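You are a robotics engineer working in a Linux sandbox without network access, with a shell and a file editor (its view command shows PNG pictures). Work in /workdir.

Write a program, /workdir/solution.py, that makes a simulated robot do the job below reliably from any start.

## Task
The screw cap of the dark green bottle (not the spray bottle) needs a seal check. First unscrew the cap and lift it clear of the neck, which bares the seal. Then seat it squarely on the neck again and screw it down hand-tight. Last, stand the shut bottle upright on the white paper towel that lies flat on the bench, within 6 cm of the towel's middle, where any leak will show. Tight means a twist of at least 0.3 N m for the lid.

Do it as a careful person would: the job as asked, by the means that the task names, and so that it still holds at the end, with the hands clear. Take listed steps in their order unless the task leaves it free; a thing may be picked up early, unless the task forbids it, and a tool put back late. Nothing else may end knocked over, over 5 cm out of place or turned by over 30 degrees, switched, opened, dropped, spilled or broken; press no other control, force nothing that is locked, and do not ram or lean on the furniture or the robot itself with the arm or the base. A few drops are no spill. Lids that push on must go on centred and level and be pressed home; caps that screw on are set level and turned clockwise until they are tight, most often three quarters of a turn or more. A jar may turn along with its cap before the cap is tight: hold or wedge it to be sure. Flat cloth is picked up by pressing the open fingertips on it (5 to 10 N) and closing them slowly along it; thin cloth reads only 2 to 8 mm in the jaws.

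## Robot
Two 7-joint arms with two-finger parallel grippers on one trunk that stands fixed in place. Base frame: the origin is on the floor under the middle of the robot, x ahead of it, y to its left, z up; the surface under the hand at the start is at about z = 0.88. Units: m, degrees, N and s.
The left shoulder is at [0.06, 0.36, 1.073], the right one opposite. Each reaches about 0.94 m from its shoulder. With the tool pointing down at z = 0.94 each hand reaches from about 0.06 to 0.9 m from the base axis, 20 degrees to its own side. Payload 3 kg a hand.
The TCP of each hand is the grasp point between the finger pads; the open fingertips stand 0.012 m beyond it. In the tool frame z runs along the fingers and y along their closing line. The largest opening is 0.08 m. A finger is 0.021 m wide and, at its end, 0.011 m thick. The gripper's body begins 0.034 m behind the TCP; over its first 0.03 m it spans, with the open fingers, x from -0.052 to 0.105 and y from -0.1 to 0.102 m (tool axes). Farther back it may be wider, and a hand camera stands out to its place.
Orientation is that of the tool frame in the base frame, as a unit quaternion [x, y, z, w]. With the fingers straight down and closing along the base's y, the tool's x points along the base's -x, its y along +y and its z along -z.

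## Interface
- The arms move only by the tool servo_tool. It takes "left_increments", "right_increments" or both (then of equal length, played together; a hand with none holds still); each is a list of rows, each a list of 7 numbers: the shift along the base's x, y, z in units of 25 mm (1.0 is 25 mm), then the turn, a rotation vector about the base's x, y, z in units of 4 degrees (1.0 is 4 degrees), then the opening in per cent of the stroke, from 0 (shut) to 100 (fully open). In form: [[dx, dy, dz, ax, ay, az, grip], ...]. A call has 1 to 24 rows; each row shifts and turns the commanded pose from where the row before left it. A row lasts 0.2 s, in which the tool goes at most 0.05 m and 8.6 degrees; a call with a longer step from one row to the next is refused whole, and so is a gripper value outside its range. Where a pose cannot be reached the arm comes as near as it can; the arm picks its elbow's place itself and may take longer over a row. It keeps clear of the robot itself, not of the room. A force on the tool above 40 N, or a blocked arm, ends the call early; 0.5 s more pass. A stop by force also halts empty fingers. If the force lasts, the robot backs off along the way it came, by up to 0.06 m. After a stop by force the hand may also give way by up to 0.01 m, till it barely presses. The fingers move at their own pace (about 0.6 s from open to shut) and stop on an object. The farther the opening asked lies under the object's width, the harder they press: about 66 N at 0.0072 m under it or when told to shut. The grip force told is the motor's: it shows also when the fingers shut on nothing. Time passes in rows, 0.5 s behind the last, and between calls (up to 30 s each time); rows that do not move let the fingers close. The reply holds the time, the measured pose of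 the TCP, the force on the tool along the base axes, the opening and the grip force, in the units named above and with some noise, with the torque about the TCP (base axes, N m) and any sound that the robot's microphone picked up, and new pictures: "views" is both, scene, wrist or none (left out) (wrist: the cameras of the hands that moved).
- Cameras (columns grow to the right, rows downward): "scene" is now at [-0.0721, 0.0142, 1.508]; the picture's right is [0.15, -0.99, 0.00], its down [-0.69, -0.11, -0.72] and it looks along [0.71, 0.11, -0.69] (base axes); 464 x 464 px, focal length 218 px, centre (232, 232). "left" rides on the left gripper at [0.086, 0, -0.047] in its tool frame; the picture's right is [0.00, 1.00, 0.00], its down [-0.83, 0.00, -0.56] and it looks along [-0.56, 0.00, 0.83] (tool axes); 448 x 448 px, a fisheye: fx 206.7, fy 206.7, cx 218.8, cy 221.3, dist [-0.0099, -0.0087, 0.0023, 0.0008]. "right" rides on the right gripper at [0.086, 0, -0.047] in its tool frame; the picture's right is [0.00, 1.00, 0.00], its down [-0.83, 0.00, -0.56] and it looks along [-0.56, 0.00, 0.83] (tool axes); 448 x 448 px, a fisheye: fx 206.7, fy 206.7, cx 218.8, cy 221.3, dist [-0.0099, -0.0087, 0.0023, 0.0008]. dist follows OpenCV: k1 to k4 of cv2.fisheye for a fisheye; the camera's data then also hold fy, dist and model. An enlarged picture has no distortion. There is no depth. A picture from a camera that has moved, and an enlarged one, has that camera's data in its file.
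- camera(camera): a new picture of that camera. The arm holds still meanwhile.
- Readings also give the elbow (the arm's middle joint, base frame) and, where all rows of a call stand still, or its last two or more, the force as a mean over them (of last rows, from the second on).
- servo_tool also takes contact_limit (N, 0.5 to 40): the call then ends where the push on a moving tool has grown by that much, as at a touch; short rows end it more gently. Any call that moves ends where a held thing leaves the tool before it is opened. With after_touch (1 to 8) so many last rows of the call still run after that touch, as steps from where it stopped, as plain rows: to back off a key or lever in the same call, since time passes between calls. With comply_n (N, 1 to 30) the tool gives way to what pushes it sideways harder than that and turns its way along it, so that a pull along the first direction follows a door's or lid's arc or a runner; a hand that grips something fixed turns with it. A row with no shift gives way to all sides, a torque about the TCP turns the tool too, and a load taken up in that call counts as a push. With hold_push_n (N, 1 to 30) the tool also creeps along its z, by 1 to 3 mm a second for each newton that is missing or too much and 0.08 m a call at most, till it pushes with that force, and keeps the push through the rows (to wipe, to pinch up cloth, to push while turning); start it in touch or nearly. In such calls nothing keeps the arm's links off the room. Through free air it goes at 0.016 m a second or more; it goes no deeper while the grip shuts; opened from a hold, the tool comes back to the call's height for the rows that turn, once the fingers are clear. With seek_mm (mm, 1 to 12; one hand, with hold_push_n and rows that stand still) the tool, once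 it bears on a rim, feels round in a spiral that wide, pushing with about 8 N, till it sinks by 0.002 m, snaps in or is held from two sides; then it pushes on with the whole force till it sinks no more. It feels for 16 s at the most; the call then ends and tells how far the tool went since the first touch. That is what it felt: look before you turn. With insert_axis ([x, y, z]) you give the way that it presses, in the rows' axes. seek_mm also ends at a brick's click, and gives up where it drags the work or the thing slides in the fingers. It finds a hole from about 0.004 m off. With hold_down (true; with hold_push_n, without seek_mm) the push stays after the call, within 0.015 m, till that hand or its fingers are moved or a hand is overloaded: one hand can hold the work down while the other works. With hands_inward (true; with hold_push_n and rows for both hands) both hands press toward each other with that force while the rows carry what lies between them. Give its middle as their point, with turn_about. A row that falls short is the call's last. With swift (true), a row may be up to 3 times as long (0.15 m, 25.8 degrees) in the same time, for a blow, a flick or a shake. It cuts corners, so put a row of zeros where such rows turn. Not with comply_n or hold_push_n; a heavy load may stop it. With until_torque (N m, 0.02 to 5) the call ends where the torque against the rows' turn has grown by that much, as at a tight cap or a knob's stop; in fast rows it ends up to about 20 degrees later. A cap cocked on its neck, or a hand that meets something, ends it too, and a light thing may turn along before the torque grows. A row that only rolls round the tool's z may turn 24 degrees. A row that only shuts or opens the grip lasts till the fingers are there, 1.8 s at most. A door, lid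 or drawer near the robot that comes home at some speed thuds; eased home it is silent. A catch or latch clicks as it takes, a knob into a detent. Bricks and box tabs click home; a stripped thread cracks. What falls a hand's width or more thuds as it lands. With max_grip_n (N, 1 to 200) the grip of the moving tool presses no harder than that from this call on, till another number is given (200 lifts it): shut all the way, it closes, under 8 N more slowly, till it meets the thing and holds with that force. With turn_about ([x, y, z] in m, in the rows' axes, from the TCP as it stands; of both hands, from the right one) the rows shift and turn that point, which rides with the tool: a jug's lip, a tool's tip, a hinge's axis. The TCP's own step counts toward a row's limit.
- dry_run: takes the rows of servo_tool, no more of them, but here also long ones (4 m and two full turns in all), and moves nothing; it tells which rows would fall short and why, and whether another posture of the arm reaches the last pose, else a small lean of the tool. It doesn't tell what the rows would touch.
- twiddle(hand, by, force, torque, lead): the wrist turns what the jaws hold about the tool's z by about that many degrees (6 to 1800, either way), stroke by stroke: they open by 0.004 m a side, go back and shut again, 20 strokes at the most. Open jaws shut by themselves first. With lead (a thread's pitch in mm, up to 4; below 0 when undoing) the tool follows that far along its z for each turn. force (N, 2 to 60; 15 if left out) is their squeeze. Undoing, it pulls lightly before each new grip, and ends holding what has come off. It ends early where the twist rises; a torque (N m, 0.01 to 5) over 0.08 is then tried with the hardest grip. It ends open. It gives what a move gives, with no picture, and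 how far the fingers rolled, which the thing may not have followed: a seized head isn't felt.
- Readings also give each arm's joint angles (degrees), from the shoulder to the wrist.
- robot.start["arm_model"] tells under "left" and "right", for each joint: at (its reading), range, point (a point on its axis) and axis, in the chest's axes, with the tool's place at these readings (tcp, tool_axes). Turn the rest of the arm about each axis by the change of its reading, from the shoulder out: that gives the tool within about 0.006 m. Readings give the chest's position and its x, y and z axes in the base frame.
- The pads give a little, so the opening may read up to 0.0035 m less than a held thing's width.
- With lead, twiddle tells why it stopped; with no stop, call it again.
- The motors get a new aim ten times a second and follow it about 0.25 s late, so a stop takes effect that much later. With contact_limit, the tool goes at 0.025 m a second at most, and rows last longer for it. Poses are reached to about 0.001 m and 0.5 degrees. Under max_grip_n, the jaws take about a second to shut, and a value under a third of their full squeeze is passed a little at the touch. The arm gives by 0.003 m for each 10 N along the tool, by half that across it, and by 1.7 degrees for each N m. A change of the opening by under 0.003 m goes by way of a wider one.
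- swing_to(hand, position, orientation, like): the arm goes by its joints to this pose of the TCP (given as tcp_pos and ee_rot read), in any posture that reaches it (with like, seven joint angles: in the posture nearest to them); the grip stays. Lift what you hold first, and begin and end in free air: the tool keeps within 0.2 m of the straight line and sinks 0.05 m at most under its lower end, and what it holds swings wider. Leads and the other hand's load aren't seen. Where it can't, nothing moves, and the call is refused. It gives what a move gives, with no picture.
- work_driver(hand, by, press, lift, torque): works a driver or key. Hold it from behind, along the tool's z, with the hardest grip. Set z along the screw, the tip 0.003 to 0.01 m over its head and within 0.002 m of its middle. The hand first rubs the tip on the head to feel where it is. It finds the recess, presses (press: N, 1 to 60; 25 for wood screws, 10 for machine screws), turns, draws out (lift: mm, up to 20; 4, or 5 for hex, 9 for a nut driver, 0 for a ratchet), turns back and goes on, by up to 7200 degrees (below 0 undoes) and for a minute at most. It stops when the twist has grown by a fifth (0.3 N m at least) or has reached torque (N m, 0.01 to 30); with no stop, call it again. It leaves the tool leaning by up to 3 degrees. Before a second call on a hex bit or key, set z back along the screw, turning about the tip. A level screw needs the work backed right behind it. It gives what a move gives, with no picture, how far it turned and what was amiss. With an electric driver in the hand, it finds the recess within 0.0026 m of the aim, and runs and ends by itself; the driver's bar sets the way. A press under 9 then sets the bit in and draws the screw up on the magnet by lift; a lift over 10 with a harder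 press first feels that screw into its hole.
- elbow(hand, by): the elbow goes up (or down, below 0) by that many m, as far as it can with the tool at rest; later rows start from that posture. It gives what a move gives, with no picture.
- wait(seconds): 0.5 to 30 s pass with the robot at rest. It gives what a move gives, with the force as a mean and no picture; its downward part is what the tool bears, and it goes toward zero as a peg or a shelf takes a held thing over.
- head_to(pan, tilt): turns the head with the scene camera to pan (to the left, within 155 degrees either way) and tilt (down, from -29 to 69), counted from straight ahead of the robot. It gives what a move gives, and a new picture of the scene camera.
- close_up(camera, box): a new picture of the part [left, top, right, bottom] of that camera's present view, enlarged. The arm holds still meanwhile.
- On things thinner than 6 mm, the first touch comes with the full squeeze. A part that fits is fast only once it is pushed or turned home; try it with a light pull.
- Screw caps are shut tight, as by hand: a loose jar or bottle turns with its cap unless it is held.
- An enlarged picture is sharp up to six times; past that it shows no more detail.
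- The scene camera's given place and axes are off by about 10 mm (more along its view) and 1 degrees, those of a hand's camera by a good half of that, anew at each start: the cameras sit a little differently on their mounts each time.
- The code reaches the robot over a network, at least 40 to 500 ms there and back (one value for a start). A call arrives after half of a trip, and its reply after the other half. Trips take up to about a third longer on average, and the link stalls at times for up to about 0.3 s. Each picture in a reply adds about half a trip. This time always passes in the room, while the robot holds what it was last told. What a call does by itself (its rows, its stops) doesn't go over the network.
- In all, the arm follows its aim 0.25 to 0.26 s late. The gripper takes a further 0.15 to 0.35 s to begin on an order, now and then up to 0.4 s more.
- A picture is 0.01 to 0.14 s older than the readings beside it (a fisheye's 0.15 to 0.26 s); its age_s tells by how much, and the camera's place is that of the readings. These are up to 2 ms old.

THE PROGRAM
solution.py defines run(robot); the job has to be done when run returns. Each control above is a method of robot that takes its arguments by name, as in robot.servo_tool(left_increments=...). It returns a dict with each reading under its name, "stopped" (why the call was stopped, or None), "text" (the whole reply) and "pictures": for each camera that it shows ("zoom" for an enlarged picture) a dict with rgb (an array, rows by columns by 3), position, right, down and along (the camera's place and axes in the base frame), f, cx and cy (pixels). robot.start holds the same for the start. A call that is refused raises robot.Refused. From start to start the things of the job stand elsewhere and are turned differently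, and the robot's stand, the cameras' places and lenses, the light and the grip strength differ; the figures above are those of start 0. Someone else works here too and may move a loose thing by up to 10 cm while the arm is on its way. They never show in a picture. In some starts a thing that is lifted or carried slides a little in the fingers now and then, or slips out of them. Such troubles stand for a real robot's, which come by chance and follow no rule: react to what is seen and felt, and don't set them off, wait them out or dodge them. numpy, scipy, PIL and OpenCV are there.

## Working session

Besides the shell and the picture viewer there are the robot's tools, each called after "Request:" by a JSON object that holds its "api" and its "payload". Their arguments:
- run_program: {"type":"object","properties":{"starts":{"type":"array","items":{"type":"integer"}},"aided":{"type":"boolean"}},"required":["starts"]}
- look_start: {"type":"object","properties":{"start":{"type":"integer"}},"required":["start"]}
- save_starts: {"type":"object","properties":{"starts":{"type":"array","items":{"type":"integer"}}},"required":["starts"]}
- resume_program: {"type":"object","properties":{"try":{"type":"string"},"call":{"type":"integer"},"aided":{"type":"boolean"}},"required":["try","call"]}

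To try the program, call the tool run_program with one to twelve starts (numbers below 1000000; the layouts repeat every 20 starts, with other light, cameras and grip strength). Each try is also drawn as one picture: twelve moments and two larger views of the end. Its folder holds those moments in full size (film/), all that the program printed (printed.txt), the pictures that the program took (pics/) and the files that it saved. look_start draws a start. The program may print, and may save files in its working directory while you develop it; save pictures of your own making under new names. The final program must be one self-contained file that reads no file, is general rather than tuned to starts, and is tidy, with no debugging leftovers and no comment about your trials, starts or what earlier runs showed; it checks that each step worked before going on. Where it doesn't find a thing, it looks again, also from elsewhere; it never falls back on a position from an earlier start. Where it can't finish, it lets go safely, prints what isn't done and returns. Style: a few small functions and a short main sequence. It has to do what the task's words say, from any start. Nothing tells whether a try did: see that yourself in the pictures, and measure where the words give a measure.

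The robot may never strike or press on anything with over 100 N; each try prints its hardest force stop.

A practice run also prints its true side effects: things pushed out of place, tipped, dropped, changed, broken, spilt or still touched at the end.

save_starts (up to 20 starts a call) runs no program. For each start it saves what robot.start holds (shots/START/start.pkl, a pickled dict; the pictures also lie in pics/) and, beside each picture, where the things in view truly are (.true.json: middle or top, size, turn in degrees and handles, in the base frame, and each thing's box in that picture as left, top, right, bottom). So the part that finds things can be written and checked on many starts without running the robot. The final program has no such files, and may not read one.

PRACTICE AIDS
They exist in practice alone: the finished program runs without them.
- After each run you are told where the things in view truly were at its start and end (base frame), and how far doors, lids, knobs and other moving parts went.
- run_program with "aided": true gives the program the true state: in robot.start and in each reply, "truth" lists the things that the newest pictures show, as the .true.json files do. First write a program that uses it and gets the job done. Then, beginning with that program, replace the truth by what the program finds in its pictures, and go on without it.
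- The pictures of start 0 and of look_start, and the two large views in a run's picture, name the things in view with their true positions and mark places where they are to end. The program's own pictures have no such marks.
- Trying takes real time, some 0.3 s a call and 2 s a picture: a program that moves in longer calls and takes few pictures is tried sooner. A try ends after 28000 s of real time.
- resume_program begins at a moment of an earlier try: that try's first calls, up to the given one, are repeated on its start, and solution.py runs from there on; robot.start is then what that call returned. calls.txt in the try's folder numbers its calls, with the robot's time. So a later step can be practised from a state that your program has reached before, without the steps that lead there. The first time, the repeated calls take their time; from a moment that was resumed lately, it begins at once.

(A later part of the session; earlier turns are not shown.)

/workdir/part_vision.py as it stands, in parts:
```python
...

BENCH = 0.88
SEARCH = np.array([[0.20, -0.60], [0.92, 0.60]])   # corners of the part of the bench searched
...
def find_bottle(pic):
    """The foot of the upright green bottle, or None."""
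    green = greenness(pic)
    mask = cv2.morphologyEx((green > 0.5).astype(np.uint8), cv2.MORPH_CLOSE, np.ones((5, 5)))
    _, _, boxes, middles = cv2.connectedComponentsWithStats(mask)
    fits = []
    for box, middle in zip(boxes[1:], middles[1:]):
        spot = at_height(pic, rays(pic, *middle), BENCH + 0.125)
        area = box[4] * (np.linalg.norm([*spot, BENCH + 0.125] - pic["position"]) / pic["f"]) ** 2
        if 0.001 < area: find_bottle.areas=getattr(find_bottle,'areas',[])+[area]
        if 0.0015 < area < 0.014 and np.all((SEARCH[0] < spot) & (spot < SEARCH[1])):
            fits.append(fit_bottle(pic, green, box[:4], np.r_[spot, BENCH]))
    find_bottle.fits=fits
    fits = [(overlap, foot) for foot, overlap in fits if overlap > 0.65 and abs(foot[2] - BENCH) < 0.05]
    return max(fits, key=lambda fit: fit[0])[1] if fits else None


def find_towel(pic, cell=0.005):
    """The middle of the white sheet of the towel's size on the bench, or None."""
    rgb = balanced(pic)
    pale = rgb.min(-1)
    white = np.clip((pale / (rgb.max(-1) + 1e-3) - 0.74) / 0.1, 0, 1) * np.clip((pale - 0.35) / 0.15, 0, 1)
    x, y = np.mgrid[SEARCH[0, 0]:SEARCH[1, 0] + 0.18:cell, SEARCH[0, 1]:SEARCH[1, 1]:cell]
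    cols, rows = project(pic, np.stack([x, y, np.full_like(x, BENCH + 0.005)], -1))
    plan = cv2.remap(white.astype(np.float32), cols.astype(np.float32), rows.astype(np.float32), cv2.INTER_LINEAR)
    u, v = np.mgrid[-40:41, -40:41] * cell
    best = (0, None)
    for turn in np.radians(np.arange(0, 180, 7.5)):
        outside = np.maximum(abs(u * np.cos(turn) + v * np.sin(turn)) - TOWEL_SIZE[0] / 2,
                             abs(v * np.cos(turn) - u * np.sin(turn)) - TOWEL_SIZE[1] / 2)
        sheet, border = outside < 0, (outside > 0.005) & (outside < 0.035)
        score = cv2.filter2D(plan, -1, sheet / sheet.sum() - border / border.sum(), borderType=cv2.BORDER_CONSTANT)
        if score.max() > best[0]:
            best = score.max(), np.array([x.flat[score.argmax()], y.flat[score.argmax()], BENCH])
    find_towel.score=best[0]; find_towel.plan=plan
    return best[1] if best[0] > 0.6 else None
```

```bash
cd /workdir && cp part_motion.py old_motion.py && python - <<'E'
s=open('part_vision.py').read()
s=s.replace("        if 0.001 < area: find_bottle.areas=getattr(find_bottle,'areas',[])+[area]\n","")
open('part_vision.py','w').write(s)
E
cat > part_motion.py <<'E'


UP = np.array([0.0, 0.0, 1.0])
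SHOULDER = {"left": np.array([0.06, 0.36]), "right": np.array([0.06, -0.36])}
# Heights of the grips over the bottle's foot.
CAP_GRIP, FETCH_GRIP, HOLD_GRIP, CARRY_GRIP = 0.180, 0.170, 0.075, 0.090
CAP_WIDTH, BODY_WIDTH = 0.029, 0.062
PITCH = 0.004
TIGHT = 0.5


class Failed(Exception):
    pass


class Arm:
    def __init__(self, robot, state, side):
        self.robot, self.state, self.side = robot, state, side
        self.grip = 100
        self.offset = np.zeros(3)

    def read(self, name):
        return np.array(self.state[f"{self.side}_{name}"])

    pos = property(lambda self: self.read("tcp_pos"))
    rot = property(lambda self: Rotation.from_quat(self.read("ee_rot")))
    wrist = property(lambda self: self.read("joint angles")[6])
    twist = property(lambda self: self.read("ft_torque")[2])

    def holds(self, width):
        return abs(self.read("opening") - width) < 0.004

    def step(self, shift=(0, 0, 0), turn=(0, 0, 0), grip=None, speed=0.15, spin=40, rest=2, **options):
        shift, turn = np.array(shift, float), np.array(turn, float)
        self.grip = self.grip if grip is None else grip
        count = int(np.ceil(5 * max(np.linalg.norm(shift) / speed, np.linalg.norm(turn) / spin, 1e-3)))
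        rows = [[*(shift / count / 0.025).tolist(), *(turn / count / 4).tolist(), self.grip]] * count
        rows += [[0] * 6 + [self.grip]] * rest
        for first in range(0, len(rows), 24):
            self.state.update(self.robot.servo_tool(**{self.side + "_increments": rows[first:first + 24]}, **options))
            if self.state["stopped"]:
                return self.state["stopped"]

    def turn_to(self, rot):
        return np.zeros(3) if rot is None else (rot * self.rot.inv()).as_rotvec(degrees=True)

    def go(self, pos, rot=None, **options):
        return self.step(pos - self.pos, self.turn_to(rot), **options)

    def roll_to(self, angle):
        if abs(angle - self.wrist) > 3:
            self.step(turn=UP * (angle - self.wrist) * (1 if self.side == "left" else -1), spin=100)

    def release(self):
        self.step(grip=min(100, int((self.read("opening") + 0.018) / 0.0008)))

    def picture(self):
        pic = dict(self.robot.camera(camera=self.side)["pictures"][self.side])
        pic["position"] = pic["position"] + self.rot.apply(self.offset)
        return pic


def level(heading):
    ahead = np.array([np.cos(np.radians(heading)), np.sin(np.radians(heading)), 0])
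    return Rotation.from_matrix(np.c_[UP, np.cross(ahead, UP), ahead])


def downward(heading):
    return Rotation.from_euler("z", heading, degrees=True) * Rotation.from_quat([0, 1, 0, 0])


def bearing(side, pos):
    x, y = pos[:2] - SHOULDER[side]
    return np.degrees(np.arctan2(y, x))


def plumb(arm):
    """The arm's orientation with its lean taken out."""
    return Rotation.align_vectors([-UP], [arm.rot.apply(UP)])[0] * arm.rot


def apart(a, b):
    return np.inf if a is None or b is None else np.linalg.norm(a[:2] - b[:2])


def above(spot, height):
    return np.r_[spot[:2], BENCH + height]


def rise(arm, height):
    if arm.pos[2] < BENCH + height - 0.005:
        arm.go(above(arm.pos, height))


def withdraw(arm):
    arm.step(-0.07 * arm.rot.apply(UP), speed=0.06)
    rise(arm, 0.28)


def park(arm):
    spot = np.array([0.45, 1.2 * SHOULDER[arm.side][1], 1.25])
    if apart(arm.pos, spot) > 0.01:
        rise(arm, 0.34)
        if arm.rot.apply(UP)[2] < -0.9:
            arm.roll_to(0)
        arm.go(spot, downward(0), grip=100, speed=0.2)


def step_aside(right, spot):
    rise(right, 0.26)
    right.go(above(spot - [0.08, 0.17, 0], 0.33), plumb(right), grip=100)


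def views(right):
    """Pictures of the bench from more and more places."""
    yield right.robot.head_to(pan=0, tilt=40)["pictures"]["scene"]
    park(right)
    for pan in (-20, 20):
        yield right.robot.head_to(pan=pan, tilt=45)["pictures"]["scene"]
    for y in (-0.2, 0.1):
        right.go(np.array([0.55, y, 1.28]))
        yield right.picture()


def survey(right, find, name):
    for pic in views(right):
        found = find(pic)
        if found is not None:
            return found
    raise Failed(f"the {name} is nowhere to be seen")


def hover(arm, foot):
    """Centres the downward hand over the bottle; gives the bottle's foot, or None if it is lost."""
    for _ in range(4):
        arm.go(above(foot, 0.26), plumb(arm))
        foot = find_bottle(arm.picture())
        if foot is None or apart(foot, arm.pos) < 0.008:
            return foot


def sight_bottle(arm, foot):
    """Finds the bottle and the camera's error from three sides."""
    arm.offset = np.zeros(3)
    arm.go(np.r_[foot[:2], arm.pos[2]], plumb(arm), grip=100)
    if hover(arm, foot) is None:
        return None
    terms, seen = [], []
    for angle in (-135, -15, 105):
        arm.roll_to(angle)
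        seen.append(find_bottle(arm.picture()))
        terms.append(np.c_[np.eye(3), -arm.rot.as_matrix()[:, :2]])
        if seen[-1] is None:
            return None
    terms, seen = np.concatenate(terms), np.concatenate(seen)
    answer = np.linalg.lstsq(terms, seen, rcond=None)[0]
    if abs(terms @ answer - seen).reshape(3, 3)[:, :2].max() < 0.003:
        arm.offset = np.r_[answer[3:], answer[2] - BENCH]
        return above(answer, 0)


def set_down(arm, depth):
    if arm.read("opening") > 0.01:
        arm.step(-UP * depth, contact_limit=4)
    arm.step(grip=100) if arm.side == "left" else arm.release()


def carry(arm, spot, width, lift, rot=None):
    """Takes the bottle toward the spot for as long as the grip stays sound, and sets it down there."""
    arm.step(grip=0)
    gripped, opening = arm.holds(width), arm.read("opening")
    if gripped:
        stopped = arm.step(UP * lift, speed=0.05)
        count = int(apart(arm.pos, spot) / 0.06) + 1
        way, turn = np.r_[(spot - arm.pos)[:2], 0], arm.turn_to(rot)
        for _ in range(count):
            if stopped or abs(arm.read("opening") - opening) > 0.0015:
                break
            stopped = arm.step(way / count, turn / count, speed=0.08, rest=0)
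    set_down(arm, lift + 0.01)
    return gripped


def fetch(arm, foot, spot):
    """Moves the bottle by its cap to where both hands can work on it."""
    arm.go(above(foot, 0.21), plumb(arm))
    if not arm.go(above(foot, FETCH_GRIP), plumb(arm), contact_limit=6):
        carry(arm, spot, CAP_WIDTH, 0.015)
    withdraw(arm)


def clasp(left, right, foot):
    """Shuts the level left hand round the bottle while the right camera watches; tells if it holds."""
    step_aside(right, foot)
    rot = level(min(bearing("left", foot) - 30, -65 if foot[0] > 0.5 else -78))
    ahead = rot.apply(UP)
    left.go(above(foot - 0.09 * ahead, 0.28), rot)
    if apart(find_bottle(left.picture()), foot) > 0.03:
        return False
    left.go(above(foot - 0.09 * ahead, HOLD_GRIP), rot)
    seen = hover(right, foot)
    if apart(seen, foot) < 0.02:
        left.go(above(seen - 0.06 * ahead, HOLD_GRIP), rot)
        left.go(above(seen, HOLD_GRIP), rot, contact_limit=5)
        if apart(find_bottle(right.picture()), left.pos) < 0.004:
            left.step(grip=0)
            if left.holds(BODY_WIDTH):
                return True
            left.step(grip=100)
        left.step(-0.09 * ahead, speed=0.06)
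    step_aside(right, foot)
    return False


def hold_bottle(left, right, towel):
    for _ in range(6):
        park(left)
        foot = survey(right, find_bottle, "green bottle")
        arm = left if apart(foot, SHOULDER["right"]) > max(0.70, apart(foot, SHOULDER["left"])) else right
        if arm is left:
            park(right)
        foot = sight_bottle(arm, foot)
        if foot is not None:
            spot = np.clip(foot, [0.41, -0.15, 0], [min(towel[0] - 0.23, 0.54), 0.15, 2])
            if arm is left or apart(foot, spot) > 0.04:
                fetch(arm, foot, spot)
            elif clasp(left, right, foot):
                return
        step_aside(right, np.array([0.5, -0.1, 0]))
    raise Failed("no hold on the bottle")


def grip_cap(arm, cap, angle):
    """Shuts the fingers on the cap with the wrist wound to this angle."""
    arm.step(grip=55, rest=0)
    arm.roll_to(angle)
    arm.go(cap, plumb(arm))
    arm.step(grip=0)
    if not arm.holds(CAP_WIDTH):
        raise Failed("the cap is not between the fingers")


def unscrew(left, right):
    """Turns the cap till a light pull lifts it; gives the place where it sat."""
    right.roll_to(105)
    foot = hover(right, left.pos)
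    if apart(foot, left.pos) > 0.01:
        raise Failed("the cap is not where the hand holds the bottle")
    cap = above(foot, CAP_GRIP)
    right.go(cap + UP * 0.03, plumb(right), grip=60)
    if right.go(cap, plumb(right), contact_limit=6):
        raise Failed("something is in the way of the cap")
    for _ in range(4):
        grip_cap(right, cap, 105)
        right.step(UP * PITCH * 30 / 360, UP * 30, spin=25, rest=0)
        right.step(UP * PITCH * 275 / 360, UP * 275, spin=70)
        if not right.step(UP * 0.012, contact_limit=8):
            return cap
    raise Failed("the cap does not come off")


def lift_and_seat(right, cap):
    """Lifts the loose cap clear and sets it on the neck again; gives its place there."""
    right.step(UP * 0.045, speed=0.05, rest=4, views="wrist")
    right.step(-UP * 0.025, speed=0.05, views="wrist")
    if not right.holds(CAP_WIDTH):
        raise Failed("the cap has slipped from the fingers")
    right.go(cap - UP * 0.002, plumb(right), contact_limit=3, views="wrist")
    for reach in (7, 11):
        if right.pos[2] > cap[2] + 0.006:
            right.step(rest=5, hold_push_n=5, seek_mm=reach, views="wrist")
    return np.r_[right.pos[:2], cap[2]]


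def screw_down(right, cap):
    """Turns the cap till it is tight; gives the angle that took, or 0 if it never got tight."""
    turned = 0
    for _ in range(3):
        grip_cap(right, cap + UP * 0.002, -200)
        for _ in range(40):
            if right.wrist > 85 or right.twist >= TIGHT:
                break
            if right.step(turn=-UP * min(95 - right.wrist, 150), rest=0, hold_push_n=4, until_torque=0.2):
                for _ in range(8):
                    if right.wrist < 112 and right.twist < TIGHT:
                        right.step(turn=-UP * 4, spin=10, rest=3)
        turned += right.wrist + 200
        if right.twist >= TIGHT:
            return turned
    return 0


def check_seal(left, right):
    for _ in range(3):
        cap = unscrew(left, right)
        turned = screw_down(right, lift_and_seat(right, cap)); print("turned", turned)
        right.release()
        withdraw(right)
        if turned > 180 and left.holds(BODY_WIDTH):
            return
    raise Failed("the cap does not go on square and tight")


def stand_on_towel(left, right, towel):
    right.roll_to(0)
    for _ in range(8):
        step_aside(right, towel)
        towel = find_towel(right.picture())
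        if towel is None:
            towel = survey(right, find_towel, "towel")
        elif apart(left.pos, towel) < 0.025:
            break
        else:
            left.step(grip=100)
            left.go(above(left.pos, CARRY_GRIP), speed=0.05)
            if not carry(left, towel, BODY_WIDTH, 0.04, level(-55)):
                raise Failed("the bottle has slipped from the fingers")
    withdraw(left)
    if all(apart(find_bottle(arm.picture()), towel) > 0.05 for arm in (left, right)):
        raise Failed("the bottle does not stand in the towel's middle")


def run(robot):
    state = dict(robot.start)
    left, right = Arm(robot, state, "left"), Arm(robot, state, "right")
    try:
        park(left)
        towel = survey(right, find_towel, "towel")
        hold_bottle(left, right, towel)
        check_seal(left, right)
        stand_on_towel(left, right, towel)
    except (Failed, robot.Refused) as trouble:
        print("Not done:", trouble)
        left.picture(); right.picture(); robot.camera(camera="scene")
        for arm in (right, left):
            if arm.grip == 0:
                set_down(arm, 0.07)
            withdraw(arm)
E
cat > part_dev.py <<'E'


_run = run
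class _Log:
    def __init__(s, robot):
        s._r = robot; s.start = robot.start; s.Refused = robot.Refused; s.n = 0; s.last = {}
    def __getattr__(s, name):
        def call(**k):
            r = getattr(s._r, name)(**k); s.n += 1
            f = lambda v, d=0, m=1: "[" + " ".join("%.*f" % (d, e * m) for e in v) + "]"
            line = "#%d %.0fs %s" % (s.n, r.get("time_s", -1), name[:6])
            for h in ("left", "right"):
                if h + "_increments" in k or k.get("hand") == h:
                    line += " %s p%s F%s T%s o%.1f/%.0f q%s" % (h[0].upper(), f(r[h + "_tcp_pos"], 1, 1000), f(r[h + "_force"], 1), f(r[h + "_ft_torque"], 2), r[h + "_opening"] * 1000, r[h + "_grip_force"], f(r[h + "_joint angles"]))
            line += " " + " ".join("%s=%s" % (a, b) for a, b in k.items() if not a.endswith("increments"))
            extra = [l for l in r["text"].split("\n") if not l.startswith(("left_", "right_", "chest", "head", "time_s")) and "joints allow" not in l and "truth" not in l and name == "servo_tool"]
            if extra: line += " >> " + " | ".join(extra).replace("the force on the tool changed by as much as was asked; the commanded pose now lies on the row's line, as far along as the tool got", "touch")
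            for t in r.get("truth") or []:
                if t["name"] in ("green cleaner bottle", "lid", "paper towel"):
                    moved = np.linalg.norm(np.array(t["centre"]) - s.last.get(t["name"], 0)) > 0.003
                    if moved or (r.get("pictures") and t["name"] != "paper towel"):
                        s.last[t["name"]] = np.array(t["centre"])
                        line += " TRUE %s%s y%s t%s" % (t["name"][:3], f(t["centre"], 0, 1000), t.get("yaw"), t.get("tilt"))
            print(line)
            return r
        return call
def _traced(fn):
    def call(*a, **k):
        r = fn(*a, **k); print("  ", fn.__name__, r); return r
    return call
for _n in ("find_bottle", "find_towel", "find_cap", "find_fallen", "sight_bottle", "carry", "clasp", "screw_down"):
    if _n in globals(): globals()[_n] = _traced(globals()[_n])
def run(robot):
    np.set_printoptions(precision=4, suppress=True, linewidth=200)
    import contextlib
    with open("log.txt", "w", buffering=1) as f, contextlib.redirect_stdout(f):
        _run(_Log(robot))
    print(*[l.strip() for l in open("log.txt") if l.startswith("Not done")])
E
sed -i 's/^    find_bottle.fits=fits/    FITS[:]=fits/; s/^    find_towel.score=best\[0\]; find_towel.plan=plan/    FITS[:]=[best[0]]/; s/^BENCH = 0.88/FITS=[]\nBENCH = 0.88/' part_vision.py
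cat part_vision.py part_motion.py part_dev.py > solution.py && python -c "import solution"
```

```text
(no output)
```

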